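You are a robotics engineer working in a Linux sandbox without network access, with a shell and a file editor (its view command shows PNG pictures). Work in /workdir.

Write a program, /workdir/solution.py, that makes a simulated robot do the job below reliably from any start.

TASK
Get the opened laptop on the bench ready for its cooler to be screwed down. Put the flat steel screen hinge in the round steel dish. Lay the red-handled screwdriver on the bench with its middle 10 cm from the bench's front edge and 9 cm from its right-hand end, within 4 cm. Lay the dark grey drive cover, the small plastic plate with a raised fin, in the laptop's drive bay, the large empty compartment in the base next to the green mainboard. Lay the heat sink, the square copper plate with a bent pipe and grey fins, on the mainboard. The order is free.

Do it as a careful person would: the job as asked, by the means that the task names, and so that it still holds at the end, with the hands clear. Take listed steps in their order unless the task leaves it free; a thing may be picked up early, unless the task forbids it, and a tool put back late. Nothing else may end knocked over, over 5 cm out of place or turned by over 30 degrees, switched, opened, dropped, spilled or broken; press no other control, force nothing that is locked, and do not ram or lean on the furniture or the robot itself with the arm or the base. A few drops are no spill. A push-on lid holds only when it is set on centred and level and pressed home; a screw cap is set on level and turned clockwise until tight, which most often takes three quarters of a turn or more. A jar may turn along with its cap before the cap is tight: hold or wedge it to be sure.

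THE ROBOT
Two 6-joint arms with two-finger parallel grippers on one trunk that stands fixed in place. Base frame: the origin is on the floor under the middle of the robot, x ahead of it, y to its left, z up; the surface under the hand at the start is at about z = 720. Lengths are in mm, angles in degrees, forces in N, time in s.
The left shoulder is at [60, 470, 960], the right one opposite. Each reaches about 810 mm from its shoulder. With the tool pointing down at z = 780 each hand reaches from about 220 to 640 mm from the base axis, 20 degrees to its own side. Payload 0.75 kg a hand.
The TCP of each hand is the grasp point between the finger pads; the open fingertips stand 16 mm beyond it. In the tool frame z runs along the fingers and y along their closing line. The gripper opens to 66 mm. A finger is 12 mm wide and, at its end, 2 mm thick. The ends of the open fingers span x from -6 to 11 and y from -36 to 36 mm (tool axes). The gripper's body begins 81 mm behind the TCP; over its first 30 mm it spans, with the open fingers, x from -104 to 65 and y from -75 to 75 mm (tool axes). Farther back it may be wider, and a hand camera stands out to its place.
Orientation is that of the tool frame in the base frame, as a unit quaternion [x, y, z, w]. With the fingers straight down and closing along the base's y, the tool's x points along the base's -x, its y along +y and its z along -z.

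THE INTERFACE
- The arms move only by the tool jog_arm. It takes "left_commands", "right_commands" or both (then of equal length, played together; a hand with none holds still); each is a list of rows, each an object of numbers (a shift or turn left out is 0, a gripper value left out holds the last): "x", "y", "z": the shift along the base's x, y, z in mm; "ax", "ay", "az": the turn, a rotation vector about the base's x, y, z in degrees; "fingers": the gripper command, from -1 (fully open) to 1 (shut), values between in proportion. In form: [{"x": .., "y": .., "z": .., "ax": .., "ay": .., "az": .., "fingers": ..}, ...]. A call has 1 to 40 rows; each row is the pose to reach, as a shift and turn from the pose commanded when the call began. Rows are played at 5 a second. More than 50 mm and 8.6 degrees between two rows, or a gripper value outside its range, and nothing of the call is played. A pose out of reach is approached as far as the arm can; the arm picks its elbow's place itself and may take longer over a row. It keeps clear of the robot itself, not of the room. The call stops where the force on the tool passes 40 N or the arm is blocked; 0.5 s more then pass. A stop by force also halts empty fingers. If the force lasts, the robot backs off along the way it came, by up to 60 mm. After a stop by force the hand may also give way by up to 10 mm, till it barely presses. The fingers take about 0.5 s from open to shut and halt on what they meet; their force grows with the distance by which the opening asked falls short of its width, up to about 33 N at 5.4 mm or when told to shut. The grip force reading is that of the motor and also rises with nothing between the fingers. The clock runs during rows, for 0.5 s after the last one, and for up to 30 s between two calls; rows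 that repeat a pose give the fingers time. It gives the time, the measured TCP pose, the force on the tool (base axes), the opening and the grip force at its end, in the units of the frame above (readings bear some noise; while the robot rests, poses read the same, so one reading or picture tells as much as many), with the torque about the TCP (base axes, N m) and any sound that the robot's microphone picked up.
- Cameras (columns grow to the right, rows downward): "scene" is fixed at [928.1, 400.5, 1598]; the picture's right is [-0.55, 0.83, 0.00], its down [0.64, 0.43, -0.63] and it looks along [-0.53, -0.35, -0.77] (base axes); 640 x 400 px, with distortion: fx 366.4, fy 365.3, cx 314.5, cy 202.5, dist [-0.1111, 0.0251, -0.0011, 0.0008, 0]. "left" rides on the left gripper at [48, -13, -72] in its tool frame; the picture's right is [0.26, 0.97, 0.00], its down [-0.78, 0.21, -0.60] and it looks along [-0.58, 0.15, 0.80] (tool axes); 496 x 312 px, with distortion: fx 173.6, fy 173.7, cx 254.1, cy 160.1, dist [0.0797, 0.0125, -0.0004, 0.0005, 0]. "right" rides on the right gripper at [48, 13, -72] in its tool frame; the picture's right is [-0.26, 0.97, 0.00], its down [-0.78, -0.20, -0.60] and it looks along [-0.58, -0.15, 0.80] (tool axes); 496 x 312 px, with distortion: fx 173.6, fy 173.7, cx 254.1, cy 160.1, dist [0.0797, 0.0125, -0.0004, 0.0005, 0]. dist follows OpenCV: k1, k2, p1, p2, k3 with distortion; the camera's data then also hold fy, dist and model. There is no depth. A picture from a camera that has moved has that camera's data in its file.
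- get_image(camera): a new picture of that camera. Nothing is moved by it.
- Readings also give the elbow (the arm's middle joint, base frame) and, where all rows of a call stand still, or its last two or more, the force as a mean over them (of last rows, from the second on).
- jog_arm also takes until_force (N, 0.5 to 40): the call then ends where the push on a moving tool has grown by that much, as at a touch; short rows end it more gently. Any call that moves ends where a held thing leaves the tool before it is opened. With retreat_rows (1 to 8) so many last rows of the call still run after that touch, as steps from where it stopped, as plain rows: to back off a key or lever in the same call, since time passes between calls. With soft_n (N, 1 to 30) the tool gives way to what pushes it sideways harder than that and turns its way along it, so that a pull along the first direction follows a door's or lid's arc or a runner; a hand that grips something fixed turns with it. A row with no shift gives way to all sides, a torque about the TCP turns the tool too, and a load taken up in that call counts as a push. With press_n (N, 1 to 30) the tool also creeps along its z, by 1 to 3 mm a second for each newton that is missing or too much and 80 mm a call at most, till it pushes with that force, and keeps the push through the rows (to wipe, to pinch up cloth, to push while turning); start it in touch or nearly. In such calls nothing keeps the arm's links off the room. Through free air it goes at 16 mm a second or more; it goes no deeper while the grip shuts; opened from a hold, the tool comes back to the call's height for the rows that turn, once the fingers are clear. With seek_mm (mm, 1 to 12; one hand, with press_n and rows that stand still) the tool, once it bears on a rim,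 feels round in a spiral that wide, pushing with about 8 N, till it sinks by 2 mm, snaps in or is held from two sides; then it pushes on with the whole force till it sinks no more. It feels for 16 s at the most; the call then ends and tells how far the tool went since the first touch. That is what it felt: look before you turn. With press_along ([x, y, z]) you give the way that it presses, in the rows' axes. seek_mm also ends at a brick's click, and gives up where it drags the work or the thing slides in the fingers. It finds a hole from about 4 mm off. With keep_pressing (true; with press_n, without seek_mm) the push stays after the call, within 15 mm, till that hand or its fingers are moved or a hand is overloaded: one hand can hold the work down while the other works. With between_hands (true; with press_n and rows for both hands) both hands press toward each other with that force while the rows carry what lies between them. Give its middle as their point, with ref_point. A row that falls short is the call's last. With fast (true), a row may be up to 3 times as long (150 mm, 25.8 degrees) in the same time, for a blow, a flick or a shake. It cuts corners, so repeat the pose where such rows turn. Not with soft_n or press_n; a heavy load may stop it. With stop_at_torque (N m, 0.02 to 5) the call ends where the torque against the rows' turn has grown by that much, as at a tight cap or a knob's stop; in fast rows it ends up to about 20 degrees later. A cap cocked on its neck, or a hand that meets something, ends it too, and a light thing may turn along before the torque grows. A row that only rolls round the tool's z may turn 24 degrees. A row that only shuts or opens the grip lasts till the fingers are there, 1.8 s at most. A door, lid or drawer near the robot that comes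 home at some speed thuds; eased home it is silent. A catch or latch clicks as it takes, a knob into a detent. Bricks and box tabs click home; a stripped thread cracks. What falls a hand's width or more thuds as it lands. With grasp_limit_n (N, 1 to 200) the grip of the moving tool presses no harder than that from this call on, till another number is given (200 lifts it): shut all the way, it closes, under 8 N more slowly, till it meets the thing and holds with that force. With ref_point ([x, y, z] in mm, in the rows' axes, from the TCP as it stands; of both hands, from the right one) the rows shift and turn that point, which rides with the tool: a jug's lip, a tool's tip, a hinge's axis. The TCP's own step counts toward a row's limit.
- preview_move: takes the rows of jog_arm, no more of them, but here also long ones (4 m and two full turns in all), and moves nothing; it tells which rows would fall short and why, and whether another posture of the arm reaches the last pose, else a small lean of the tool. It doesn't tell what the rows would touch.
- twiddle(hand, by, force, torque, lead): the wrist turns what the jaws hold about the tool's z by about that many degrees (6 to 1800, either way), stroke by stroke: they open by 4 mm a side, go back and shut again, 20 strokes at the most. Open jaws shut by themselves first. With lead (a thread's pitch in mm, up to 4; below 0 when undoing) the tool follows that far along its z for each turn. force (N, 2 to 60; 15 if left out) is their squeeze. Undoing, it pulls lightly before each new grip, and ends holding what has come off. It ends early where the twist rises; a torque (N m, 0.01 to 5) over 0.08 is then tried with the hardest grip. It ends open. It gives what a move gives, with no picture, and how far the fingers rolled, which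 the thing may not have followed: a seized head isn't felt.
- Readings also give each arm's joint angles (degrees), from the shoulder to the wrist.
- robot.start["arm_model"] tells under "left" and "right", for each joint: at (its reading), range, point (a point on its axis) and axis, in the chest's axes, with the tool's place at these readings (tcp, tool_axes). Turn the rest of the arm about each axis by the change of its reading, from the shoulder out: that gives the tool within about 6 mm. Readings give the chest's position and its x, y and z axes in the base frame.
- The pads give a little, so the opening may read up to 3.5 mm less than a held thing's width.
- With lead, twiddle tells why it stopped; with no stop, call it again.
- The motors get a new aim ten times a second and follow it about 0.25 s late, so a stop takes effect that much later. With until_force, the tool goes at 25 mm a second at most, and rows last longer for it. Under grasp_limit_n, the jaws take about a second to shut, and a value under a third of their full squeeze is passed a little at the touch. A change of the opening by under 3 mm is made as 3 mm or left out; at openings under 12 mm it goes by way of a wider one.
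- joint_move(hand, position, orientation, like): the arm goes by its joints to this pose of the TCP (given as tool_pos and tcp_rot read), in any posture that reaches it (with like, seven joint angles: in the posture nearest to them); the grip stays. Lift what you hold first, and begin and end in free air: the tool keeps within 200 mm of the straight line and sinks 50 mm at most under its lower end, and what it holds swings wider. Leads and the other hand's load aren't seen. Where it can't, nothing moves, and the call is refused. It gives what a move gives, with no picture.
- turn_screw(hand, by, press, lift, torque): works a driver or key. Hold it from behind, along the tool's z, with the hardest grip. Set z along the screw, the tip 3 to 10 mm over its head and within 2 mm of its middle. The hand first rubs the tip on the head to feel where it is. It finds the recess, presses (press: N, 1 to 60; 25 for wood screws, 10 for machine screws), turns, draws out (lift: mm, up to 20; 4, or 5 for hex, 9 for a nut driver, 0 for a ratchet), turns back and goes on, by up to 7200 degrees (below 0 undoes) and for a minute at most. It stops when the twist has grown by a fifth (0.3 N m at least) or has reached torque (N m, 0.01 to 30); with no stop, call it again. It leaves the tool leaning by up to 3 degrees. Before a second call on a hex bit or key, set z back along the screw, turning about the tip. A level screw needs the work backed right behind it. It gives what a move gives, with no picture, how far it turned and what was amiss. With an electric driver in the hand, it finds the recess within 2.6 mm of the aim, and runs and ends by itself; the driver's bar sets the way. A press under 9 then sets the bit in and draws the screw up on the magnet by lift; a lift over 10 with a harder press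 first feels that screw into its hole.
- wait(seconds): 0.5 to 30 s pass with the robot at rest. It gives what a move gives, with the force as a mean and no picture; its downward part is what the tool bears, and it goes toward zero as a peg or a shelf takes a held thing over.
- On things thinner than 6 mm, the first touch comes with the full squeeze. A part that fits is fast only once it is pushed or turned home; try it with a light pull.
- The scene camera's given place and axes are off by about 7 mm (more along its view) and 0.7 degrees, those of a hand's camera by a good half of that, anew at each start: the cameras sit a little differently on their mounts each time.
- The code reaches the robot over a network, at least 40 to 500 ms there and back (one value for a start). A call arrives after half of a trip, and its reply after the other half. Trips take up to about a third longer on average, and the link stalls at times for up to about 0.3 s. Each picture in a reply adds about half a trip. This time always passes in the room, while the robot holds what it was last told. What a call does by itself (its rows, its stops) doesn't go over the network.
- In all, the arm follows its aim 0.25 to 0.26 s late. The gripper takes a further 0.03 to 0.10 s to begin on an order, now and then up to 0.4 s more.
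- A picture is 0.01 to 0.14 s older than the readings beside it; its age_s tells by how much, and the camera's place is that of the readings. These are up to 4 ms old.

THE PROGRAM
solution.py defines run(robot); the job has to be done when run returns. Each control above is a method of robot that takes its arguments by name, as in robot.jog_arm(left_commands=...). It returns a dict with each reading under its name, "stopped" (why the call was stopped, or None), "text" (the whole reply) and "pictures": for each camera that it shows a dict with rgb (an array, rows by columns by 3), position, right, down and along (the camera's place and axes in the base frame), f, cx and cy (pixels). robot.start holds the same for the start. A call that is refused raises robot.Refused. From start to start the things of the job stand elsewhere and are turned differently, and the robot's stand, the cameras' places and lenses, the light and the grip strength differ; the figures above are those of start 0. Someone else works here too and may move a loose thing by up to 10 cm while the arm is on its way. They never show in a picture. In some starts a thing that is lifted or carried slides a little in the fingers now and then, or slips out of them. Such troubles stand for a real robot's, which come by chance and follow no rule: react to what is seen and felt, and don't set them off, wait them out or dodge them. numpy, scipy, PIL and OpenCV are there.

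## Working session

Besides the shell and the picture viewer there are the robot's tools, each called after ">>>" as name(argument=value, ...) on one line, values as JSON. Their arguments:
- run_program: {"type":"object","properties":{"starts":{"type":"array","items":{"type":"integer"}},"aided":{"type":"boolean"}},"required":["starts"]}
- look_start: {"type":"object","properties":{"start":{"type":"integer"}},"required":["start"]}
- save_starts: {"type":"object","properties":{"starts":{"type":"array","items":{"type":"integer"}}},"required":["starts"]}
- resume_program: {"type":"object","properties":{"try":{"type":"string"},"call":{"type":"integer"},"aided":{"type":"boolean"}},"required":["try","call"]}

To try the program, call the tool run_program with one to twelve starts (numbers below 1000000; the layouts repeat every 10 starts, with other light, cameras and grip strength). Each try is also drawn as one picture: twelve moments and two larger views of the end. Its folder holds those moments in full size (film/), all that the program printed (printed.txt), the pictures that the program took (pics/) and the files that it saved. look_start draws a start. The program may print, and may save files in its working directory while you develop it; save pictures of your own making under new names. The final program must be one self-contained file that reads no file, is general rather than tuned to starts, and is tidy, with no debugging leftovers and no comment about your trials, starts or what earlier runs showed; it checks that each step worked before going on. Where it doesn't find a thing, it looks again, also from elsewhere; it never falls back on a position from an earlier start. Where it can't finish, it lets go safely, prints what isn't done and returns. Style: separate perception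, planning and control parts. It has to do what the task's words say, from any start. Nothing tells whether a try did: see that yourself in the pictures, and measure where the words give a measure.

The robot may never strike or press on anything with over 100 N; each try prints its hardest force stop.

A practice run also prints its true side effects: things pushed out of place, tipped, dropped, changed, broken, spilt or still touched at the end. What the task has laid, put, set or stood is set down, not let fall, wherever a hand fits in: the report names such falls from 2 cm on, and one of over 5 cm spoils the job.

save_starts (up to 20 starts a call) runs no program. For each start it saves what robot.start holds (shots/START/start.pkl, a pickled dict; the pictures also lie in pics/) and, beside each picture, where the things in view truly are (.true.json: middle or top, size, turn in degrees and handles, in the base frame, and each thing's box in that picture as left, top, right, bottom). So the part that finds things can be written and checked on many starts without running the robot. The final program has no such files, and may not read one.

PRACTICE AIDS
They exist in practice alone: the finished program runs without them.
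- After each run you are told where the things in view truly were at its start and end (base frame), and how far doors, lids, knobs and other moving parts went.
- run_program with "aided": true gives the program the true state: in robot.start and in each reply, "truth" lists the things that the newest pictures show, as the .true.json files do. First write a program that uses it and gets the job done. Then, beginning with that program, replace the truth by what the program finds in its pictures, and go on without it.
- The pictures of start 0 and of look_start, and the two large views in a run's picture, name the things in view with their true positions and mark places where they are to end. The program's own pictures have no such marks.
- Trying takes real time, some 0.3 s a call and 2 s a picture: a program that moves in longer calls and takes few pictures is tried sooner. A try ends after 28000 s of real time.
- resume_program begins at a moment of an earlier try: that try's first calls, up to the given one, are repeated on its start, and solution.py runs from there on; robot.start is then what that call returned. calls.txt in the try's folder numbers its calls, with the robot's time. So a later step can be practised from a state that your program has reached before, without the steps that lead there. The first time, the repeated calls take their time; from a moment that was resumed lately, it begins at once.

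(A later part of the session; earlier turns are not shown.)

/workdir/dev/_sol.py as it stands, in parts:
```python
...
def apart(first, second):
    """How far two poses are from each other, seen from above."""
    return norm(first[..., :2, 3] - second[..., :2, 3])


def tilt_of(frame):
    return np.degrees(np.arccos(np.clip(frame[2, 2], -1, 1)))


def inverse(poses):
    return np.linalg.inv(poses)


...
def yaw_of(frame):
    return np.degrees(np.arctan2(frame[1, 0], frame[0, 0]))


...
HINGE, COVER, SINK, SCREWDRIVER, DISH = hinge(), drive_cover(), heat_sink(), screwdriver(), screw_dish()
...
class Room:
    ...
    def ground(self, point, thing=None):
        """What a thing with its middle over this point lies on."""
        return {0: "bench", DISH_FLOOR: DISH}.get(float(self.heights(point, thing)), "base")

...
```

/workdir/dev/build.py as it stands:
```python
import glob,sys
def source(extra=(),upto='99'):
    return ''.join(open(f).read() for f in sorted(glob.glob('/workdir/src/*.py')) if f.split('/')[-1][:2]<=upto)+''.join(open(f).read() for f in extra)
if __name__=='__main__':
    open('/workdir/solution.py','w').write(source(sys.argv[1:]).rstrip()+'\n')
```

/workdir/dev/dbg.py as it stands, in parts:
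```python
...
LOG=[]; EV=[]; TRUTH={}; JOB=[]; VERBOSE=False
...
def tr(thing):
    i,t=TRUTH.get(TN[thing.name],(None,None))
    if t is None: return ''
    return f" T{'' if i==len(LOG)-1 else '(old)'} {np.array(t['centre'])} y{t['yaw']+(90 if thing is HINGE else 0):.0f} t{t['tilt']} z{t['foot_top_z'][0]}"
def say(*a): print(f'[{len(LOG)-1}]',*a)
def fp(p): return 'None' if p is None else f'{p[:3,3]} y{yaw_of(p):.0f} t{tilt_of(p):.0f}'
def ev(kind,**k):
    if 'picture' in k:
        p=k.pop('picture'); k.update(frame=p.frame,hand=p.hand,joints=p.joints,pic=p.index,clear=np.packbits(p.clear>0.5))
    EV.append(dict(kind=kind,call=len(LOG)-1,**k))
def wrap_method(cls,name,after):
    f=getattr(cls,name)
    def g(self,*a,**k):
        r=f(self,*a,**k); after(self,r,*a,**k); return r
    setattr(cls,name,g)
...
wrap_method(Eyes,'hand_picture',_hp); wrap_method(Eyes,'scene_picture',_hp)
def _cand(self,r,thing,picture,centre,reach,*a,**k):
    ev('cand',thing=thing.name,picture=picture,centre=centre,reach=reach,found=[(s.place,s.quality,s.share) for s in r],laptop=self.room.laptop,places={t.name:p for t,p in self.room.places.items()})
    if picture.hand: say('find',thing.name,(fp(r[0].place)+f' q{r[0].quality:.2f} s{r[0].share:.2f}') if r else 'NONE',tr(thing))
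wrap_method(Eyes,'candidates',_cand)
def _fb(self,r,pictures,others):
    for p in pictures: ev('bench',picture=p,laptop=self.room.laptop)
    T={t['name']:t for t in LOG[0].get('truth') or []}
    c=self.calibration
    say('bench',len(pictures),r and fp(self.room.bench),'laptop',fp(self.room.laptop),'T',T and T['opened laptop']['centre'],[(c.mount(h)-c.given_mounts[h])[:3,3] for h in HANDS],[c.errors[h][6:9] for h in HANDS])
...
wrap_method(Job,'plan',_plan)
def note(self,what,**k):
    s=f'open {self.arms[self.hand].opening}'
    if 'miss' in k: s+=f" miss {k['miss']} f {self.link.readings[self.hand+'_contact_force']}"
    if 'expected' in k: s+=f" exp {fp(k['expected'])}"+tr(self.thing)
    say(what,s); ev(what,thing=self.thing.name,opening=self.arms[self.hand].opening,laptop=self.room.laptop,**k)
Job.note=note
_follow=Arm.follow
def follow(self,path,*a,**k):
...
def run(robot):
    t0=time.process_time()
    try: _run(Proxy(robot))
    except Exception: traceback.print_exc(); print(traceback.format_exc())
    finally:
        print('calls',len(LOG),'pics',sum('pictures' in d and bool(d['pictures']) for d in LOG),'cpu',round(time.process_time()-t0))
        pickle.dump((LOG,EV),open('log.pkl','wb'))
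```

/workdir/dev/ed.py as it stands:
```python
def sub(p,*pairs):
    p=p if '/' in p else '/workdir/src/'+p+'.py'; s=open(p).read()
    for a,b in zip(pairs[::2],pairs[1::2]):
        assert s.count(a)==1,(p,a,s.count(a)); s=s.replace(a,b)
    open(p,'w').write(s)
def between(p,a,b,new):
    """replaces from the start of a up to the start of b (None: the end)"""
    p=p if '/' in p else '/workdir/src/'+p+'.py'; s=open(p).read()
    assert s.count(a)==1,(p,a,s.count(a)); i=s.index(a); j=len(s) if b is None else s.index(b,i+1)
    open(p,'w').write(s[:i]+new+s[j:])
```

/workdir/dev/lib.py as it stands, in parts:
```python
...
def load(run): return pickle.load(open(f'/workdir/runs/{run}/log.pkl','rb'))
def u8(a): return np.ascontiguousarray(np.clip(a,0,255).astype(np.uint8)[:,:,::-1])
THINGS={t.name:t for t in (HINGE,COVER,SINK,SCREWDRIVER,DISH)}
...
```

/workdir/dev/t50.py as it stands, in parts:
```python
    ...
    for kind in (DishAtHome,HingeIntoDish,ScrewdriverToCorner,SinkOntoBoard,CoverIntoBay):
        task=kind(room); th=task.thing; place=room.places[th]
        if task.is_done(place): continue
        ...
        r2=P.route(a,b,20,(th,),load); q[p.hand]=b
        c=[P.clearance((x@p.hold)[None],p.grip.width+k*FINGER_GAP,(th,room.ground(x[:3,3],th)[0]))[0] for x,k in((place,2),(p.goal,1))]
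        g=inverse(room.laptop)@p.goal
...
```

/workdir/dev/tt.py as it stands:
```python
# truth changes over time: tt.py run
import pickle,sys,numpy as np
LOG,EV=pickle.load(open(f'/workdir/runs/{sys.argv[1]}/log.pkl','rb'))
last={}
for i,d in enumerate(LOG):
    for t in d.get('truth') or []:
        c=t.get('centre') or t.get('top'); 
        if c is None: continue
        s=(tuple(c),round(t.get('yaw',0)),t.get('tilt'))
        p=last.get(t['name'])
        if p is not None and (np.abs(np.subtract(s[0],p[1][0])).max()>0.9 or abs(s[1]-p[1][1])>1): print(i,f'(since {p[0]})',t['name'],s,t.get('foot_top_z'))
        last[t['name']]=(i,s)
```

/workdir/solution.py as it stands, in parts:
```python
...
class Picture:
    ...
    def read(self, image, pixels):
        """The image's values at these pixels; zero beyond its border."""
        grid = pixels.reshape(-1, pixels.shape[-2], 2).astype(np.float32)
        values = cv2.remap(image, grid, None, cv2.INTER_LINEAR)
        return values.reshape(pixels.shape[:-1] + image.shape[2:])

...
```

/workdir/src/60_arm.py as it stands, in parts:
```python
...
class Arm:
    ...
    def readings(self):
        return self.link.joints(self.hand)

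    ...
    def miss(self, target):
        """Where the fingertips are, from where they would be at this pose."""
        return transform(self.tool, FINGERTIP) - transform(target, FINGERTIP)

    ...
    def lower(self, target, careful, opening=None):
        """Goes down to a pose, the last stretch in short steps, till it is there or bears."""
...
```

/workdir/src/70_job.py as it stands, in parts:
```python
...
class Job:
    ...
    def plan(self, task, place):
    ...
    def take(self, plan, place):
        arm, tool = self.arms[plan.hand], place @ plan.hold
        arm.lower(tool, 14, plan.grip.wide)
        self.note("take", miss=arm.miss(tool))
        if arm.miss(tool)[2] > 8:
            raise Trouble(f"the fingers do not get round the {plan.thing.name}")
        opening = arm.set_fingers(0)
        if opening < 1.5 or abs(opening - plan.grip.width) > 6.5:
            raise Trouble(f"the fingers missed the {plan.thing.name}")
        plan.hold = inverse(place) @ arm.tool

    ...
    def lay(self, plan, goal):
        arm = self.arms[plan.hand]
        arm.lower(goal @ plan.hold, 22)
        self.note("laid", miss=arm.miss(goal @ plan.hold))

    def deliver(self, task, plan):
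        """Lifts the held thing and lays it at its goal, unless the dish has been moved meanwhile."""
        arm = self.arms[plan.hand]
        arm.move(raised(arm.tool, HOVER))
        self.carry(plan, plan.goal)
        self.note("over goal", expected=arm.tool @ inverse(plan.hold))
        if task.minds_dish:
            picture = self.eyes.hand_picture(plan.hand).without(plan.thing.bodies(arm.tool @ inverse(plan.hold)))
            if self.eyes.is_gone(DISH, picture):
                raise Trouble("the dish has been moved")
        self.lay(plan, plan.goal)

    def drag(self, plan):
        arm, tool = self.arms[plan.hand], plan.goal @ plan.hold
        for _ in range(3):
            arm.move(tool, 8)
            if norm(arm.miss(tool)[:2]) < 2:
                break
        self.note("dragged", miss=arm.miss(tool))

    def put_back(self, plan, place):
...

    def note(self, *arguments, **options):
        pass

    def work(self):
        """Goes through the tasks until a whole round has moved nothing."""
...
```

```bash
cd /workdir/dev; python3 - <<'E'
from ed import *
sub('/workdir/dev/dbg.py',
"def say(*a): print(f'[{len(LOG)-1}]',*a)",
"SAID=[]\ndef say(*a): SAID.append(' '.join(map(str,(f'[{len(LOG)-1}]',*a))))\n_print=print\ndef print(*a): say('PRINT',*a); _print(*a)")
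between('/workdir/dev/dbg.py','def _cand(','def _fb(', '''LAST=[]
wrap_method(Eyes,'candidates',lambda self,r,*a: LAST.extend(r))
wrap_method(Eyes,'recheck',lambda self,r,*a: LAST.append(r))
def _cand(self,thing,picture,centre,reach,place,word):
    best=[s for s in LAST if place is not None and s.place is place]; rest=sorted([s for s in LAST if place is None or apart(s.place,place)>10 or abs(yaw_of(inverse(s.place)@place))>20],key=lambda s:-s.score); LAST.clear()
    ev('cand',thing=thing.name,picture=picture,centre=centre,reach=reach,found=[(s.place,s.quality,s.share) for s in best+rest],result=place,laptop=self.room.laptop,places={t.name:p for t,p in self.room.places.items()})
    say(word,thing.name,(fp(place)+f' q{best[0].quality:.2f} s{best[0].share:.2f}') if best else 'NONE',f'next q{rest[0].quality:.2f} s{rest[0].share:.2f}' if rest else '',tr(thing))
wrap_method(Eyes,'find',lambda self,r,thing,picture,centre,reach=130: _cand(self,thing,picture,centre,reach,r,'find'))
wrap_method(Eyes,'guesses',lambda self,r,thing,picture: _cand(self,thing,picture,None,0,r[0] if r else None,'guess'))
def _gone(self,r,thing,picture):
    s=LAST[-1]; LAST.clear(); ev('gone',thing=thing.name,picture=picture,found=[(s.place,s.quality,s.share)]); say('gone?',r,f'q{s.quality:.2f} s{s.share:.2f} d{apart(s.place,self.room.places[thing]):.0f}',tr(thing))
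wrap_method(Eyes,'is_gone',_gone)
''')
between('/workdir/dev/dbg.py','def note(self','_follow=Arm', '''def note(self,what,plan,target):
    a=self.arms[plan.hand]; miss=a.miss(target)
    say(what,f'open {a.opening} miss {miss} f {self.link.readings[plan.hand+"_contact_force"]}'); ev(what,thing=plan.thing.name,opening=a.opening,laptop=self.room.laptop,miss=miss)
def _lower(self,r,target,careful,opening=None): say('lowered',f'open {self.opening} miss {self.miss(target)} f {self.link.readings[self.hand+"_contact_force"]}')
wrap_method(Arm,'lower',_lower)
wrap_method(Arm,'set_fingers',lambda self,r,o: say('fingers',round(o),r))
wrap_method(Job,'drag',lambda self,r,plan: note(self,'dragged',plan,plan.goal@plan.hold))
''')
sub('/workdir/dev/dbg.py',"        pickle.dump((LOG,EV),open('log.pkl','wb'))","        pickle.dump((LOG,EV),open('log.pkl','wb')); open('dbg.txt','w').write('\\n'.join(SAID)+'\\n')",
"def fp(p)","def tilt_of(frame): return np.degrees(np.arccos(np.clip(frame[2, 2], -1, 1)))\ndef fp(p)")
sub('70_job','''        self.note("take", miss=arm.miss(tool))
''','','''        arm = self.arms[plan.hand]
        arm.lower(goal @ plan.hold, 22)
        self.note("laid", miss=arm.miss(goal @ plan.hold))
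''','''        self.arms[plan.hand].lower(goal @ plan.hold, 22)
''','''        self.note("over goal", expected=arm.tool @ inverse(plan.hold))
''','','''        self.note("dragged", miss=arm.miss(tool))
''','','''    def note(self, *arguments, **options):
        pass

''','')
sub('10_geometry','''def tilt_of(frame):
    return np.degrees(np.arccos(np.clip(frame[2, 2], -1, 1)))


''','')
sub('/workdir/dev/t50.py',"task=kind(room);","task=kind(room,room.places[DISH]) if kind is DishAtHome else kind(room);","room.ground(x[:3,3],th)[0]","room.ground(x[:3,3],th)")
E
sed -i 's/^def u8(a)/def tilt_of(frame): return np.degrees(np.arccos(np.clip(frame[2, 2], -1, 1)))\ndef u8(a)/' lib.py
time python3 t50.py
```

```text
0
   dish   r c  1.9 lean   0 roll   0 clr   72  46 goal [ -47. -361.] 0 rows 13 10 4 zmax 97 rclr 77 J3 101 92 J6 84 87
   hinge  r c  1.1 lean   0 roll   0 clr  113  83 goal [ -47. -361.] -30 rows 9 4 9 zmax 83 rclr 23 J3 69 108 J6 54 58
   screwd r c 41.4 lean -15 roll  15 clr   23  18 goal [ -87. -442.] -45 rows 10 39 40 zmax 90 rclr 15 J3 81 123 J6 -155 14 off 28
   heat s l c  7.3 lean   8 roll   0 clr   42  28 goal [-23. -66.] 48 rows 13 8 27 zmax 83 rclr 25 J3 101 62 J6 -142 6
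   drive  l c  4.5 lean  -8 roll   0 clr   22  57 goal [-12.  94.] -90 rows 16 26 13 zmax 79 rclr 20 J3 88 84 J6 -111 -43 8s
1
   dish   r c  1.9 lean   0 roll   0 clr  114  96 goal [ -51. -362.] 0 rows 13 10 4 zmax 97 rclr 113 J3 102 93 J6 84 88
   hinge  r c  1.2 lean   0 roll   0 clr  113 123 goal [ -51. -362.] -30 rows 9 4 9 zmax 83 rclr 23 J3 69 109 J6 54 58
   screwd r c 47.1 lean  -8 roll  15 clr   58  13 goal [ -87. -442.] -45 rows 11 10 22 zmax 90 rclr 12 J3 55 128 J6 52 19 off 28
   heat s l c  6.6 lean   0 roll   0 clr   87  26 goal [-23. -66.] 48 rows 13 23 14 zmax 83 rclr 29 J3 124 46 J6 24 5
   drive  l c  3.5 lean  -8 roll   0 clr   25  57 goal [-12.  94.] -90 rows 15 22 11 zmax 79 rclr 28 J3 87 84 J6 -93 -43 6s
2
   hinge  r c  1.2 lean   0 roll   0 clr   63  45 goal [-111. -332.] -30 rows 4 17 9 zmax 83 rclr 23 J3 79 126 J6 59 72
   screwd r c  8.5 lean   0 roll  15 clr   37  21 goal [ -70. -422.] 0 rows 12 14 26 zmax 91 rclr 14 J3 67 127 J6 91 -11 off 8
   heat s l c  3.6 lean   0 roll   0 clr   85  26 goal [-23. -66.] 48 rows 17 4 18 zmax 83 rclr 29 J3 134 63 J6 -56 9
   drive  l c 10.0 lean   8 roll   0 clr   30  80 goal [-24. 102.] 90 rows 13 6 12 zmax 80 rclr 25 J3 115 102 J6 5 -61 5s
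3
   hinge  r c  1.0 lean   0 roll   0 clr   52  71 goal [ -37. -283.] -30 rows 5 12 7 zmax 83 rclr 23 J3 56 82 J6 50 63
   screwd r c  8.6 lean -16 roll   0 clr   26  25 goal [ -76. -416.] -15 rows 6 38 40 zmax 90 rclr 35 J3 60 88 J6 -155 23 off 0
   heat s l c  8.9 lean  16 roll   0 clr   26  30 goal [-23. -66.] 48 rows 12 9 34 zmax 83 rclr 21 J3 87 60 J6 -161 2
   drive  l c 15.8 lean   8 roll  -5 clr   10  55 goal [-24. 102.] 90 rows 11 14 11 zmax 80 rclr 27 J3 52 65 J6 73 132 9s
4
   hinge  r c  1.0 lean   0 roll   0 clr   36  58 goal [ -70. -269.] -30 rows 4 17 6 zmax 83 rclr 23 J3 69 99 J6 54 70
   screwd r c  3.7 lean  -8 roll   0 clr   55  23 goal [ -76. -416.] 180 rows 7 9 24 zmax 91 rclr 32 J3 56 125 J6 105 19 off 0
   heat s l c  6.0 lean   8 roll   0 clr  103  28 goal [-23. -66.] 48 rows 16 4 19 zmax 83 rclr 29 J3 116 62 J6 -100 6
   drive  l c  1.8 lean   0 roll   0 clr   52  67 goal [-12.  94.] -90 rows 11 17 15 zmax 105 rclr 18 J3 81 91 J6 110 131 9s
5
   hinge  r c  3.6 lean  16 roll   0 clr   35  52 goal [-106. -269.] -30 rows 12 5 7 zmax 83 rclr 23 J3 53 91 J6 63 93
   screwd r c  6.6 lean  24 roll   0 clr   65 102 goal [ -76. -416.] -105 rows 7 22 12 zmax 66 rclr 12 J3 58 124 J6 -61 -104 off 0
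   heat s l c  5.4 lean   8 roll   0 clr   49  28 goal [-23. -66.] 48 rows 12 4 16 zmax 83 rclr 27 J3 102 61 J6 -90 -2
   drive  l c  7.7 lean  16 roll   0 clr   34  75 goal [-24. 102.] 90 rows 15 7 14 zmax 80 rclr 25 J3 93 84 J6 -4 -77 8s
6
   hinge  r c  3.5 lean  16 roll   0 clr   29  43 goal [-122. -258.] -30 rows 12 5 7 zmax 83 rclr 23 J3 53 91 J6 63 95
   screwd r c  5.8 lean -16 roll   0 clr   72 100 goal [ -76. -416.] -105 rows 8 18 12 zmax 65 rclr 29 J3 56 121 J6 155 95 off 0
   heat s l c 10.2 lean   8 roll  -5 clr   77  27 goal [-23. -66.] 48 rows 15 7 28 zmax 83 rclr 21 J3 111 61 J6 -158 -6
   drive  l c 10.9 lean -16 roll   0 clr   21  78 goal [-24. 102.] 90 rows 15 23 21 zmax 79 rclr 29 J3 65 88 J6 93 98 9s
7
   dish   r c  1.9 lean   0 roll   0 clr   98  82 goal [ -18. -369.] 0 rows 11 19 4 zmax 97 rclr 103 J3 87 74 J6 56 57
   hinge  r c  1.0 lean   0 roll   0 clr  124  62 goal [ -18. -369.] -60 rows 8 4 10 zmax 83 rclr 23 J3 56 89 J6 50 82
   screwd r c 35.3 lean -15 roll  15 clr   23  11 goal [ -87. -442.] 165 rows 7 15 33 zmax 90 rclr 11 J3 61 117 J6 138 1 off 28
   heat s l c  8.5 lean  16 roll   0 clr   57  30 goal [-23. -66.] 48 rows 13 5 31 zmax 83 rclr 25 J3 100 60 J6 -149 2
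   drive  l c  4.3 lean   0 roll   0 clr   24  64 goal [-12.  94.] -90 rows 14 32 14 zmax 80 rclr 27 J3 64 78 J6 -131 -53 6s
8
   hinge  r c  1.3 lean   0 roll   0 clr   71  90 goal [ -74. -312.] -30 rows 5 12 9 zmax 83 rclr 23 J3 50 99 J6 57 71
   screwd r c  5.9 lean   0 roll  15 clr   54  29 goal [ -76. -416.] -30 rows 12 11 20 zmax 91 rclr 13 J3 60 123 J6 64 29 off 0
   heat s l c 22.6 lean   0 roll   5 clr   51  54 goal [-23. -66.] 48 rows 12 40 35 zmax 80 rclr 27 J3 118 51 J6 106 -85
   drive  l c  3.0 lean   0 roll   0 clr   89  66 goal [-24. 102.] 90 rows 18 28 15 zmax 80 rclr 28 J3 107 89 J6 23 -57 6s
9
   hinge  r c  7.1 lean  16 roll   5 clr   58  86 goal [ -95. -306.] -30 rows 12 4 9 zmax 83 rclr 23 J3 51 99 J6 70 101
   screwd r c  4.9 lean   0 roll  15 clr   62  26 goal [ -76. -416.] -150 rows 7 9 20 zmax 91 rclr 28 J3 56 121 J6 38 -21 off 0
   heat s l c 10.1 lean  -8 roll   5 clr   75  25 goal [-23. -66.] 48 rows 16 30 30 zmax 82 rclr 27 J3 125 66 J6 166 1
   drive  l c  3.1 lean   8 roll   0 clr   26  69 goal [-12.  94.] -90 rows 11 4 14 zmax 80 rclr 23 J3 92 110 J6 2 -71 6s
real	1m15.092s
user	1m14.143s
sys	0m0.876s
```

```bash
cd /workdir/dev; python3 build.py dbg.py; python3 -c "import ast;ast.parse(open('/workdir/solution.py').read())"
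```

```text
(no output)
```

>>> run_program(starts=[100,102,105,106,107], aided=true)

```text
start 100: the program ran to its end; ended at 507 s after 256 calls; force stops 0; side effects: none; picture: runs/021_start100/film.png
truly, at the start (base frame, mm): steel screen hinge middle [365.0, -55.0, 739.0], turned -90.0 degrees; screw dish middle [385.0, -327.0, 741.0], turned 144.0 degrees; red screwdriver middle [584.0, -197.0, 729.0], turned -157.0 degrees; repair bench top [638.0, 383.0, 720.0], turned -90.0 degrees; grey drive cover middle [571.0, 440.0, 733.0], turned -121.0 degrees; laptop drive bay top [433.0, 168.0, 723.0], turned -90.0 degrees; copper heat sink middle [409.0, 367.0, 725.0], turned -66.0 degrees; green mainboard middle [424.0, 18.0, 734.0], turned -90.0 degrees; silver fan rotor middle [532.0, 13.0, 743.0], turned to 0.0 degrees (shut 0.0, open 360.0); silver blower fan middle [538.0, 13.0, 742.0], turned -76.0 degrees; opened laptop middle [451.0, 70.0, 731.0], turned -90.0 degrees; laptop screen lid middle [641.0, 69.0, 835.0], turned to 124.0 degrees (shut 0.0, open 124.0); white ribbon cable middle [632.0, -381.0, 721.0], its own corners [[598.0, -367.0, 720.0], [659.0, -405.0, 720.0], [666.0, -395.0, 720.0], [605.0, -357.0, 720.0]], 100% lying open
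truly, at the end (base frame, mm): steel screen hinge middle [406.0, -271.0, 737.0], turned -100.0 degrees; screw dish middle [404.0, -290.0, 741.0], turned 138.0 degrees; red screwdriver middle [365.0, -376.0, 728.0], turned 179.0 degrees; repair bench top [638.0, 383.0, 720.0], turned -90.0 degrees; grey drive cover middle [442.0, 164.0, 735.0], turned -90.0 degrees; laptop drive bay top [433.0, 168.0, 723.0], turned -90.0 degrees; copper heat sink middle [428.0, 1.0, 742.0], turned 48.0 degrees; green mainboard middle [424.0, 18.0, 734.0], turned -90.0 degrees; white ribbon cable middle [632.0, -381.0, 721.0], its own corners [[598.0, -367.0, 720.0], [659.0, -405.0, 720.0], [666.0, -395.0, 720.0], [605.0, -357.0, 720.0]], 100% lying open
truly, parts that move: silver fan rotor turns from 0 (shut) to 360 (open) degrees: 0 at the start, 0 to 0 on the way, 0 at the end; laptop screen lid turns from 0 (shut) to 124 (open) degrees: 124 at the start, 124 to 124.2 on the way, 124.2 at the end; mainboard start button slides from 0 (shut) to 1 (open) mm: -0 at the start, -0 to -0 on the way, -0 at the end; grey fan rotor turns from 0 (shut) to 360 (open) degrees: 0 at the start, 0 to 0 on the way, 0 at the end
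hinge: the right hand stopped in row 1 (right hand): the held thing left the tool; the commanded pose is now the measured one
screwdriver: the right hand stopped in row 4 (right hand): the held thing left the tool; the commanded pose is now the measured one
All four things are at their places.
calls 257 pics 64 cpu 76

start 102: the program ran to its end; ended at 341 s after 157 calls; force stops 0; side effects: none; picture: runs/021_start102/film.png
truly, at the start (base frame, mm): steel screen hinge middle [315.0, -55.0, 739.0], turned -90.0 degrees; screw dish middle [290.0, -262.0, 741.0], turned 14.0 degrees; red screwdriver middle [585.0, -194.0, 729.0], turned -67.0 degrees; repair bench top [588.0, 383.0, 720.0], turned -90.0 degrees; grey drive cover middle [475.0, 379.0, 733.0], turned 175.0 degrees; laptop drive bay top [383.0, 168.0, 723.0], turned -90.0 degrees; copper heat sink middle [319.0, 482.0, 725.0], turned 45.0 degrees; green mainboard middle [374.0, 18.0, 734.0], turned -90.0 degrees; opened laptop middle [401.0, 70.0, 731.0], turned -90.0 degrees; laptop screen lid middle [591.0, 69.0, 835.0], turned to 124.0 degrees (shut 0.0, open 124.0); silver fan rotor middle [482.0, 13.0, 743.0], turned to 0.0 degrees (shut 0.0, open 360.0); silver blower fan middle [488.0, 13.0, 742.0], turned -76.0 degrees; white antenna wire middle [644.0, 254.0, 721.0]
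truly, at the end (base frame, mm): steel screen hinge middle [290.0, -262.0, 737.0], turned -120.0 degrees; screw dish middle [290.0, -262.0, 741.0], turned 14.0 degrees; red screwdriver middle [332.0, -352.0, 728.0], turned 2.0 degrees; repair bench top [588.0, 383.0, 720.0], turned -90.0 degrees; grey drive cover middle [377.0, 172.0, 735.0], turned 90.0 degrees; laptop drive bay top [383.0, 168.0, 723.0], turned -90.0 degrees; copper heat sink middle [377.0, 4.0, 742.0], turned 47.0 degrees; green mainboard middle [374.0, 18.0, 734.0], turned -90.0 degrees; white ribbon cable middle [582.0, -381.0, 721.0], its own corners [[548.0, -367.0, 720.0], [609.0, -405.0, 720.0], [616.0, -395.0, 720.0], [555.0, -357.0, 720.0]], 100% lying open; aluminium cover plate middle [540.0, 705.0, 731.0], turned 0.0 degrees; small steel bracket middle [676.0, -321.0, 721.0], turned -60.0 degrees; steel drive bracket middle [540.0, 705.0, 725.0], turned 0.0 degrees; white antenna wire middle [644.0, 254.0, 721.0]; opened laptop middle [401.0, 70.0, 731.0], turned -90.0 degrees
truly, parts that move: laptop screen lid turns from 0 (shut) to 124 (open) degrees: 124 at the start, 124 to 124 on the way, 124 at the end; silver fan rotor turns from 0 (shut) to 360 (open) degrees: 0 at the start, 0 to 0 on the way, 0 at the end; mainboard start button slides from 0 (shut) to 1 (open) mm: -0 at the start, -0 to -0 on the way, -0 at the end; grey fan rotor turns from 0 (shut) to 360 (open) degrees: 0 at the start, 0 to 0 on the way, 0 at the end
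All four things are at their places.
calls 158 pics 47 cpu 61

start 105: the program ran to its end; ended at 1257 s after 596 calls; force stops 0; side effects: copper heat sink was let fall 3 cm into its place; picture: runs/021_start105/film.png
truly, at the start (base frame, mm): steel screen hinge middle [415.0, -5.0, 739.0], turned -90.0 degrees; screw dish middle [395.0, -149.0, 741.0], turned 9.0 degrees; red screwdriver middle [612.0, -137.0, 729.0], turned -108.0 degrees; repair bench top [688.0, 434.0, 720.0], turned -90.0 degrees; grey drive cover middle [569.0, 501.0, 733.0], turned -176.0 degrees; laptop drive bay top [483.0, 218.0, 723.0], turned -90.0 degrees; copper heat sink middle [434.0, 377.0, 725.0], turned 1.0 degrees; green mainboard middle [474.0, 68.0, 734.0], turned -90.0 degrees; opened laptop middle [501.0, 120.0, 731.0], turned -90.0 degrees; silver fan rotor middle [582.0, 63.0, 743.0], turned to 0.0 degrees (shut 0.0, open 360.0); laptop screen lid middle [691.0, 120.0, 835.0], turned to 124.0 degrees (shut 0.0, open 124.0); silver blower fan middle [588.0, 63.0, 742.0], turned -76.0 degrees
truly, at the end (base frame, mm): steel screen hinge middle [397.0, -151.0, 737.0], turned -119.0 degrees; screw dish middle [395.0, -149.0, 741.0], turned 9.0 degrees; red screwdriver middle [612.0, -137.0, 729.0], turned -108.0 degrees; repair bench top [688.0, 434.0, 720.0], turned -90.0 degrees; grey drive cover middle [471.0, 222.0, 735.0], turned 90.0 degrees; laptop drive bay top [483.0, 218.0, 723.0], turned -90.0 degrees; copper heat sink middle [448.0, 313.0, 737.0], turned 7.0 degrees; green mainboard middle [474.0, 68.0, 734.0], turned -90.0 degrees; opened laptop middle [501.0, 120.0, 731.0], turned -90.0 degrees
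truly, parts that move: silver fan rotor turns from 0 (shut) to 360 (open) degrees: 0 at the start, 0 to 0 on the way, 0 at the end; laptop screen lid turns from 0 (shut) to 124 (open) degrees: 124 at the start, 124 to 124.2 on the way, 124.2 at the end; mainboard start button slides from 0 (shut) to 1 (open) mm: -0 at the start, -0 to -0 on the way, -0 at the end; grey fan rotor turns from 0 (shut) to 360 (open) degrees: 0 at the start, 0 to 0 on the way, 0 at the end; drive test button slides from 0 (shut) to 2 (open) mm: -0 at the start, -0 to -0 on the way, -0 at the end; spray bottle trigger turns from 0 (shut) to 20 (open) degrees: -0 at the start, -0 to -0 on the way, -0 at the end
screwdriver: the fingers do not get round the screwdriver
screwdriver: the fingers do not get round the screwdriver
screwdriver: the fingers do not get round the screwdriver
screwdriver: the fingers do not get round the screwdriver
screwdriver: the fingers do not get round the screwdriver
screwdriver: the fingers do not get round the screwdriver
heat sink: the left hand stopped in row 7 (left hand): the held thing left the tool; the commanded pose is now the measured one
heat sink: the heat sink is not found
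screwdriver: the fingers do not get round the screwdriver
screwdriver: the fingers do not get round the screwdriver
screwdriver: the fingers do not get round the screwdriver
screwdriver: the fingers do not get round the screwdriver
screwdriver: the fingers do not get round the screwdriver
screwdriver: the fingers do not get round the screwdriver
heat sink: the heat sink is not found
screwdriver: the fingers do not get round the screwdriver
screwdriver: the fingers do not get round the screwdriver
screwdriver: the fingers do not get round the screwdriver
screwdriver: the fingers do not get round the screwdriver
screwdriver: the fingers do not get round the screwdriver
screwdriver: the fingers do not get round the screwdriver
heat sink: the heat sink is not found
screwdriver: the fingers do not get round the screwdriver
screwdriver: the fingers do not get round the screwdriver
screwdriver: the fingers do not get round the screwdriver
screwdriver: the fingers do not get round the screwdriver
screwdriver: the fingers do not get round the screwdriver
screwdriver: the fingers do not get round the screwdriver
heat sink: the heat sink is not found
Not done: the screwdriver is not at its place; the heat sink is not on the mainboard.
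calls 597 pics 203 cpu 360

start 106: the program ran to its end; ended at 332 s after 169 calls; force stops 0; side effects: none; picture: runs/021_start106/film.png
truly, at the start (base frame, mm): steel screen hinge middle [415.0, -5.0, 739.0], turned -90.0 degrees; screw dish middle [379.0, -138.0, 741.0], turned 1.0 degrees; red screwdriver middle [625.0, -137.0, 729.0], turned -131.0 degrees; repair bench top [688.0, 433.0, 720.0], turned -90.0 degrees; grey drive cover middle [595.0, 478.0, 733.0], turned 111.0 degrees; laptop drive bay top [483.0, 218.0, 723.0], turned -90.0 degrees; copper heat sink middle [389.0, 477.0, 725.0], turned -77.0 degrees; green mainboard middle [474.0, 68.0, 734.0], turned -90.0 degrees; opened laptop middle [501.0, 120.0, 731.0], turned -90.0 degrees; laptop screen lid middle [691.0, 119.0, 835.0], turned to 124.0 degrees (shut 0.0, open 124.0); silver fan rotor middle [582.0, 63.0, 743.0], turned to 0.0 degrees (shut 0.0, open 360.0); silver blower fan middle [588.0, 63.0, 742.0], turned -76.0 degrees
truly, at the end (base frame, mm): steel screen hinge middle [383.0, -134.0, 737.0], turned -121.0 degrees; screw dish middle [379.0, -138.0, 741.0], turned 1.0 degrees; red screwdriver middle [422.0, -298.0, 728.0], turned -106.0 degrees; repair bench top [688.0, 433.0, 720.0], turned -90.0 degrees; grey drive cover middle [648.0, 558.0, 733.0], turned 111.0 degrees; laptop drive bay top [483.0, 218.0, 723.0], turned -90.0 degrees; copper heat sink middle [477.0, 49.0, 743.0], turned 49.0 degrees; green mainboard middle [474.0, 68.0, 734.0], turned -90.0 degrees; opened laptop middle [501.0, 120.0, 731.0], turned -90.0 degrees; white ribbon cable middle [682.0, -331.0, 721.0], its own corners [[648.0, -317.0, 720.0], [709.0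, -355.0, 720.0], [716.0, -345.0, 720.0], [655.0, -307.0, 720.0]], 100% lying open
truly, parts that move: laptop screen lid turns from 0 (shut) to 124 (open) degrees: 124 at the start, 124 to 124.3 on the way, 124.3 at the end; silver fan rotor turns from 0 (shut) to 360 (open) degrees: 0 at the start, 0 to 0 on the way, 0 at the end; mainboard start button slides from 0 (shut) to 1 (open) mm: -0 at the start, -0 to -0 on the way, -0 at the end; grey fan rotor turns from 0 (shut) to 360 (open) degrees: 0 at the start, 0 to 0 on the way, 0 at the end
drive cover: no hand can move the drive cover
drive cover: no hand can move the drive cover
drive cover: no hand can move the drive cover
drive cover: no hand can move the drive cover
drive cover: no hand can move the drive cover
drive cover: no hand can move the drive cover
drive cover: no hand can move the drive cover
drive cover: no hand can move the drive cover
drive cover: no hand can move the drive cover
drive cover: no hand can move the drive cover
drive cover: no hand can move the drive cover
drive cover: no hand can move the drive cover
Not done: the drive cover is not in the drive bay.
calls 170 pics 59 cpu 70

start 107: the program ran to its end; ended at 487 s after 276 calls; force stops 0; side effects: none; picture: runs/021_start107/film.png
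truly, at the start (base frame, mm): steel screen hinge middle [415.0, -55.0, 739.0], turned -90.0 degrees; screw dish middle [451.0, -325.0, 741.0], turned 168.0 degrees; red screwdriver middle [620.0, -251.0, 729.0], turned 64.0 degrees; repair bench top [688.0, 383.0, 720.0], turned -90.0 degrees; grey drive cover middle [617.0, 388.0, 733.0], turned -137.0 degrees; laptop drive bay top [483.0, 168.0, 723.0], turned -90.0 degrees; copper heat sink middle [400.0, 407.0, 725.0], turned -62.0 degrees; green mainboard middle [474.0, 18.0, 734.0], turned -90.0 degrees; silver fan rotor middle [582.0, 13.0, 743.0], turned to 0.0 degrees (shut 0.0, open 360.0); silver blower fan middle [588.0, 13.0, 742.0], turned -76.0 degrees; opened laptop middle [501.0, 70.0, 731.0], turned -90.0 degrees; laptop screen lid middle [691.0, 69.0, 835.0], turned to 124.0 degrees (shut 0.0, open 124.0)
truly, at the end (base frame, mm): steel screen hinge middle [484.0, -298.0, 737.0], turned -121.0 degrees; screw dish middle [484.0, -298.0, 741.0], turned 165.0 degrees; red screwdriver middle [415.0, -371.0, 728.0], turned 164.0 degrees; repair bench top [688.0, 383.0, 720.0], turned -90.0 degrees; grey drive cover middle [492.0, 165.0, 735.0], turned -91.0 degrees; laptop drive bay top [483.0, 168.0, 723.0], turned -90.0 degrees; copper heat sink middle [477.0, 4.0, 742.0], turned 46.0 degrees; green mainboard middle [474.0, 18.0, 734.0], turned -90.0 degrees; white ribbon cable middle [682.0, -381.0, 721.0], its own corners [[648.0, -367.0, 720.0], [709.0, -405.0, 720.0], [716.0, -395.0, 720.0], [655.0, -357.0, 720.0]], 100% lying open
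truly, parts that move: silver fan rotor turns from 0 (shut) to 360 (open) degrees: 0 at the start, 0 to 0 on the way, 0 at the end; laptop screen lid turns from 0 (shut) to 124 (open) degrees: 124 at the start, 124 to 124.1 on the way, 124.1 at the end; mainboard start button slides from 0 (shut) to 1 (open) mm: -0 at the start, -0 to -0 on the way, -0 at the end
hinge: the right hand stopped in row 10 (right hand): the held thing left the tool; the commanded pose is now the measured one
hinge: the right hand stopped in row 5 (right hand): the held thing left the tool; the commanded pose is now the measured one
hinge: the right hand stopped in row 5 (right hand): the held thing left the tool; the commanded pose is now the measured one
heat sink: the left hand stopped in row 1 (left hand): the held thing left the tool; the commanded pose is now the measured one
All four things are at their places.
calls 277 pics 66 cpu 77
```

```bash
cd /workdir/dev; head -42 ../runs/021_start105/dbg.txt | cut -c1-190; echo; grep -n -B8 -A14 "heat sink: the left" ../runs/021_start105/dbg.txt | cut -c1-190; python3 tt.py 021_start105 | head -30
```

```text
[41] bench 3 [ 343.1 -379.6  720. ] y1 t0 laptop [510.3 129.2 720. ] y1 t0 T [501.0, 120.0, 731.0] [array([-1. , -1.3,  2.2]), array([ 0.8, -0.6,  3.4])] [array([ 0.1, -0.1, -0.6]), array([-
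[41] guess dish [ 410.  -141.6  720. ] y0 t0 q0.69 s0.89 next q0.53 s0.68  T [ 395. -149.  741.] y9 t0 z720.0
[41] guess heat sink [440.9 386.7 720. ] y3 t0 q0.69 s1.00 next q0.60 s0.41  T [434. 377. 725.] y1 t0 z719.0
[41] guess drive cover [572.6 517.  720. ] y-174 t0 q0.87 s1.00 next q0.55 s0.68  T [569. 501. 733.] y-176 t0 z720.0
[41] guess screwdriver [ 625.4 -129.7  720. ] y-107 t0 q0.62 s0.92 next q0.58 s0.90  T [ 612. -137.  729.] y-108 t1 z719.0
[43] find dish [ 408.8 -140.5  720. ] y0 t0 q0.78 s0.86   T [ 395. -149.  741.] y9 t0 z720.0
[45] find dish [ 408.4 -141.2  720. ] y0 t0 q0.80 s0.88   T [ 395. -149.  741.] y9 t0 z720.0
[47] find hinge [425.4   4.4 735.5] y1 t0 q0.80 s0.84 next q0.48 s0.28  T [415.  -5. 739.] y0 t0 z736.0
[47] plan hinge right w18.3 cost 4.9 lean 24 roll 0 goal [-106.6 -269.4   14.5] y-31 t0
[49] find hinge [424.8   3.7 735.5] y1 t0 q0.82 s1.00   T [415.  -5. 739.] y0 t0 z736.0
[53] lowered open 36.0 miss [0.8 0.9 1. ] f [4.5, 6.6, 0.6]
[54] fingers 0 23.1
[57] gone? False q0.87 s0.49 d2  T [ 395. -149.  741.] y9 t0 z720.0
[64] lowered open 16.8 miss [0.8 0.8 2.3] f [0.7, -1.3, 8.2]
[65] fingers 36 36.0
[68] find dish [ 407.2 -140.   720. ] y0 t0 q0.79 s0.95   T [ 395. -149.  741.] y9 t0 z720.0
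[70] find hinge [ 409.4 -143.2  734.5] y-29 t0 q0.74 s1.00   T [ 397. -151.  737.] y-29 t0 z734.0
[72] find dish [ 407.2 -141.1  720. ] y0 t0 q0.76 s0.99   T [ 395. -149.  741.] y9 t0 z720.0
[74] find screwdriver [ 626.4 -126.4  720. ] y-107 t0 q0.74 s1.00   T [ 612. -137.  729.] y-108 t1 z719.0
[74] plan screwdriver right w18 cost 8.6 lean 15 roll -15 goal [ -75.7 -416.6    0. ] y-45 t0
[76] find screwdriver [ 624.5 -126.1  720. ] y-107 t0 q0.71 s1.00   T [ 612. -137.  729.] y-108 t1 z719.0
[79] lowered open 36.3 miss [ 0.9 -0.7 10.1] f [-5.0, -1.5, 11.6]
[80] fingers 44 44.1
[81] PRINT screwdriver: the fingers do not get round the screwdriver
[83] find dish [ 407.9 -142.8  720. ] y0 t0 q0.80 s0.86   T [ 395. -149.  741.] y9 t0 z720.0
[85] find screwdriver [ 626.  -126.4  720. ] y-107 t0 q0.79 s1.00   T [ 612. -137.  729.] y-108 t1 z719.0
[85] plan screwdriver right w18 cost 7.8 lean 15 roll -15 goal [ -75.7 -416.6    0. ] y-45 t0
[87] find screwdriver [ 625.4 -125.9  720. ] y-107 t0 q0.70 s1.00   T [ 612. -137.  729.] y-108 t1 z719.0
[91] lowered open 36.0 miss [ 2.3  2.1 10.5] f [-2.1, -0.5, 9.9]
[92] fingers 44 43.8
[93] PRINT screwdriver: the fingers do not get round the screwdriver
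[95] find dish [ 407.6 -142.5  720. ] y0 t0 q0.79 s0.85   T [ 395. -149.  741.] y9 t0 z720.0
[97] find screwdriver [ 625.9 -126.7  720. ] y-107 t0 q0.80 s1.00   T [ 612. -137.  729.] y-108 t1 z719.0
[97] plan screwdriver right w18 cost 7.8 lean 15 roll -15 goal [ -75.7 -416.6    0. ] y-45 t0
[99] find screwdriver [ 624.5 -126.3  720. ] y-107 t0 q0.72 s1.00   T [ 612. -137.  729.] y-108 t1 z719.0
[104] lowered open 35.7 miss [ 3.1  2.1 10.2] f [12.4, 7.6, 15.4]
[105] fingers 44 43.5
[106] PRINT screwdriver: the fingers do not get round the screwdriver
[108] find dish [ 406.6 -142.   720. ] y0 t0 q0.80 s0.85   T [ 395. -149.  741.] y9 t0 z720.0
[110] find screwdriver [ 626.3 -126.4  720. ] y-107 t0 q0.80 s1.00   T [ 612. -137.  729.] y-108 t1 z719.0
[110] plan screwdriver right w18 cost 7.8 lean 15 roll -15 goal [ -75.7 -416.6    0. ] y-45 t0
[112] find screwdriver [ 625.4 -125.7  720. ] y-107 t0 q0.70 s1.00   T [ 612. -137.  729.] y-108 t1 z719.0

60-[141] find dish [ 406.9 -141.8  720. ] y0 t0 q0.81 s0.83   T [ 395. -149.  741.] y9 t0 z720.0
61-[143] find screwdriver [ 626.4 -125.8  720. ] y-107 t0 q0.81 s1.00   T [ 612. -137.  729.] y-108 t1 z719.0
62-[146] find heat sink [439.4 383.4 720. ] y2 t0 q0.73 s0.89   T [434. 377. 725.] y1 t0 z719.0
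63-[146] plan heat sink left w28 cost 4.9 lean 8 roll 0 goal [-22.6 -65.5  15.5] y48 t0
64-[148] find heat sink [438.6 383.2 720. ] y3 t0 q0.78 s0.71   T [434. 377. 725.] y1 t0 z719.0
65-[153] lowered open 45.9 miss [-2.5 -1.4  0.3] f [-14.2, 1.1, 4.8]
66-[154] fingers 0 27.3
67-[157] fingers 46 45.9
68:[158] PRINT heat sink: the left hand stopped in row 7 (left hand): the held thing left the tool; the commanded pose is now the measured one
69-[160] find heat sink NONE next q0.72 s0.43  T [447. 306. 739.] y15 t11 z719.0
70-[162] find heat sink NONE next q0.66 s0.49  T [447. 306. 739.] y15 t11 z719.0
71-[164] guess heat sink [485.1 303.4 720. ] y43 t0 q0.45 s0.45 next q0.80 s0.40  T [447. 306. 739.] y15 t11 z719.0
72-[166] find heat sink NONE next q0.67 s0.45  T [447. 306. 739.] y15 t11 z719.0
73-[169] find heat sink NONE next q0.43 s0.13  T [447. 306. 739.] y15 t11 z719.0
74-[171] find heat sink NONE next q0.89 s0.32  T [447. 306. 739.] y15 t11 z719.0
75-[174] find heat sink NONE next q0.86 s0.33  T [447. 306. 739.] y15 t11 z719.0
76-[176] find heat sink NONE next q0.59 s0.44  T [447. 306. 739.] y15 t11 z719.0
77-[178] find heat sink NONE next q0.61 s0.22  T [447. 306. 739.] y15 t11 z719.0
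78-[180] find heat sink NONE   T [447. 306. 739.] y15 t11 z719.0
79-[182] find heat sink NONE next q0.57 s0.31  T [447. 306. 739.] y15 t11 z719.0
80-[185] find heat sink NONE next q0.37 s0.57  T [447. 306. 739.] y15 t11 z719.0
81-[187] find heat sink NONE next q0.32 s0.12  T [447. 306. 739.] y15 t11 z719.0
82-[190] find heat sink NONE   T [447. 306. 739.] y15 t11 z719.0
54 (since 53) steel screen hinge ((416.0, 2.0, 739.0), -90, 1) [735.0, 743.0]
55 (since 54) steel screen hinge ((416.0, 2.0, 787.0), -90, 0) [783.0, 790.0]
56 (since 55) steel screen hinge ((403.0, -145.0, 785.0), -119, 6) [778.0, 791.0]
57 (since 56) steel screen hinge ((403.0, -146.0, 785.0), -119, 6) [778.0, 792.0]
58 (since 57) steel screen hinge ((399.0, -147.0, 761.0), -119, 7) [754.0, 768.0]
59 (since 58) steel screen hinge ((399.0, -147.0, 755.0), -119, 7) [748.0, 763.0]
60 (since 59) steel screen hinge ((400.0, -147.0, 750.0), -118, 6) [743.0, 757.0]
61 (since 60) steel screen hinge ((399.0, -149.0, 743.0), -119, 7) [736.0, 750.0]
62 (since 61) steel screen hinge ((400.0, -148.0, 740.0), -119, 5) [734.0, 747.0]
63 (since 62) steel screen hinge ((401.0, -147.0, 738.0), -119, 1) [734.0, 742.0]
64 (since 63) steel screen hinge ((401.0, -146.0, 737.0), -119, 0) [734.0, 741.0]
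65 (since 64) steel screen hinge ((398.0, -150.0, 737.0), -119, 0) [734.0, 741.0]
66 (since 65) steel screen hinge ((397.0, -151.0, 737.0), -119, 0) [734.0, 741.0]
154 (since 153) copper heat sink ((432.0, 376.0, 725.0), 1, 0) [719.0, 731.0]
155 (since 154) copper heat sink ((427.0, 376.0, 770.0), 1, 1) [762.0, 778.0]
156 (since 155) copper heat sink ((447.0, 306.0, 739.0), 15, 11) [719.0, 759.0]
156 (since 155) laptop screen lid ((691.0, 119.0, 835.0), 0, None) None
208 (since 207) grey drive cover ((570.0, 500.0, 733.0), -176, 1) [720.0, 747.0]
209 (since 208) grey drive cover ((570.0, 498.0, 778.0), -176, 1) [764.0, 792.0]
210 (since 209) grey drive cover ((487.0, 219.0, 794.0), 90, 3) [779.0, 810.0]
211 (since 210) grey drive cover ((479.0, 219.0, 763.0), 90, 4) [747.0, 779.0]
212 (since 211) grey drive cover ((477.0, 220.0, 761.0), 89, 10) [743.0, 780.0]
213 (since 212) grey drive cover ((477.0, 222.0, 756.0), 90, 11) [737.0, 775.0]
213 (since 212) copper heat sink ((448.0, 308.0, 740.0), 12, 5) [728.0, 753.0]
214 (since 213) grey drive cover ((479.0, 221.0, 755.0), 90, 16) [734.0, 777.0]
214 (since 213) copper heat sink ((448.0, 309.0, 739.0), 11, 9) [723.0, 755.0]
214 (since 213) laptop screen lid ((691.0, 119.0, 834.0), 0, None) None
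215 (since 214) grey drive cover ((476.0, 221.0, 750.0), 90, 15) [729.0, 771.0]
215 (since 214) copper heat sink ((448.0, 312.0, 738.0), 8, 11) [719.0, 757.0]
215 (since 214) laptop screen lid ((692.0, 119.0, 834.0), 0, None) None
```

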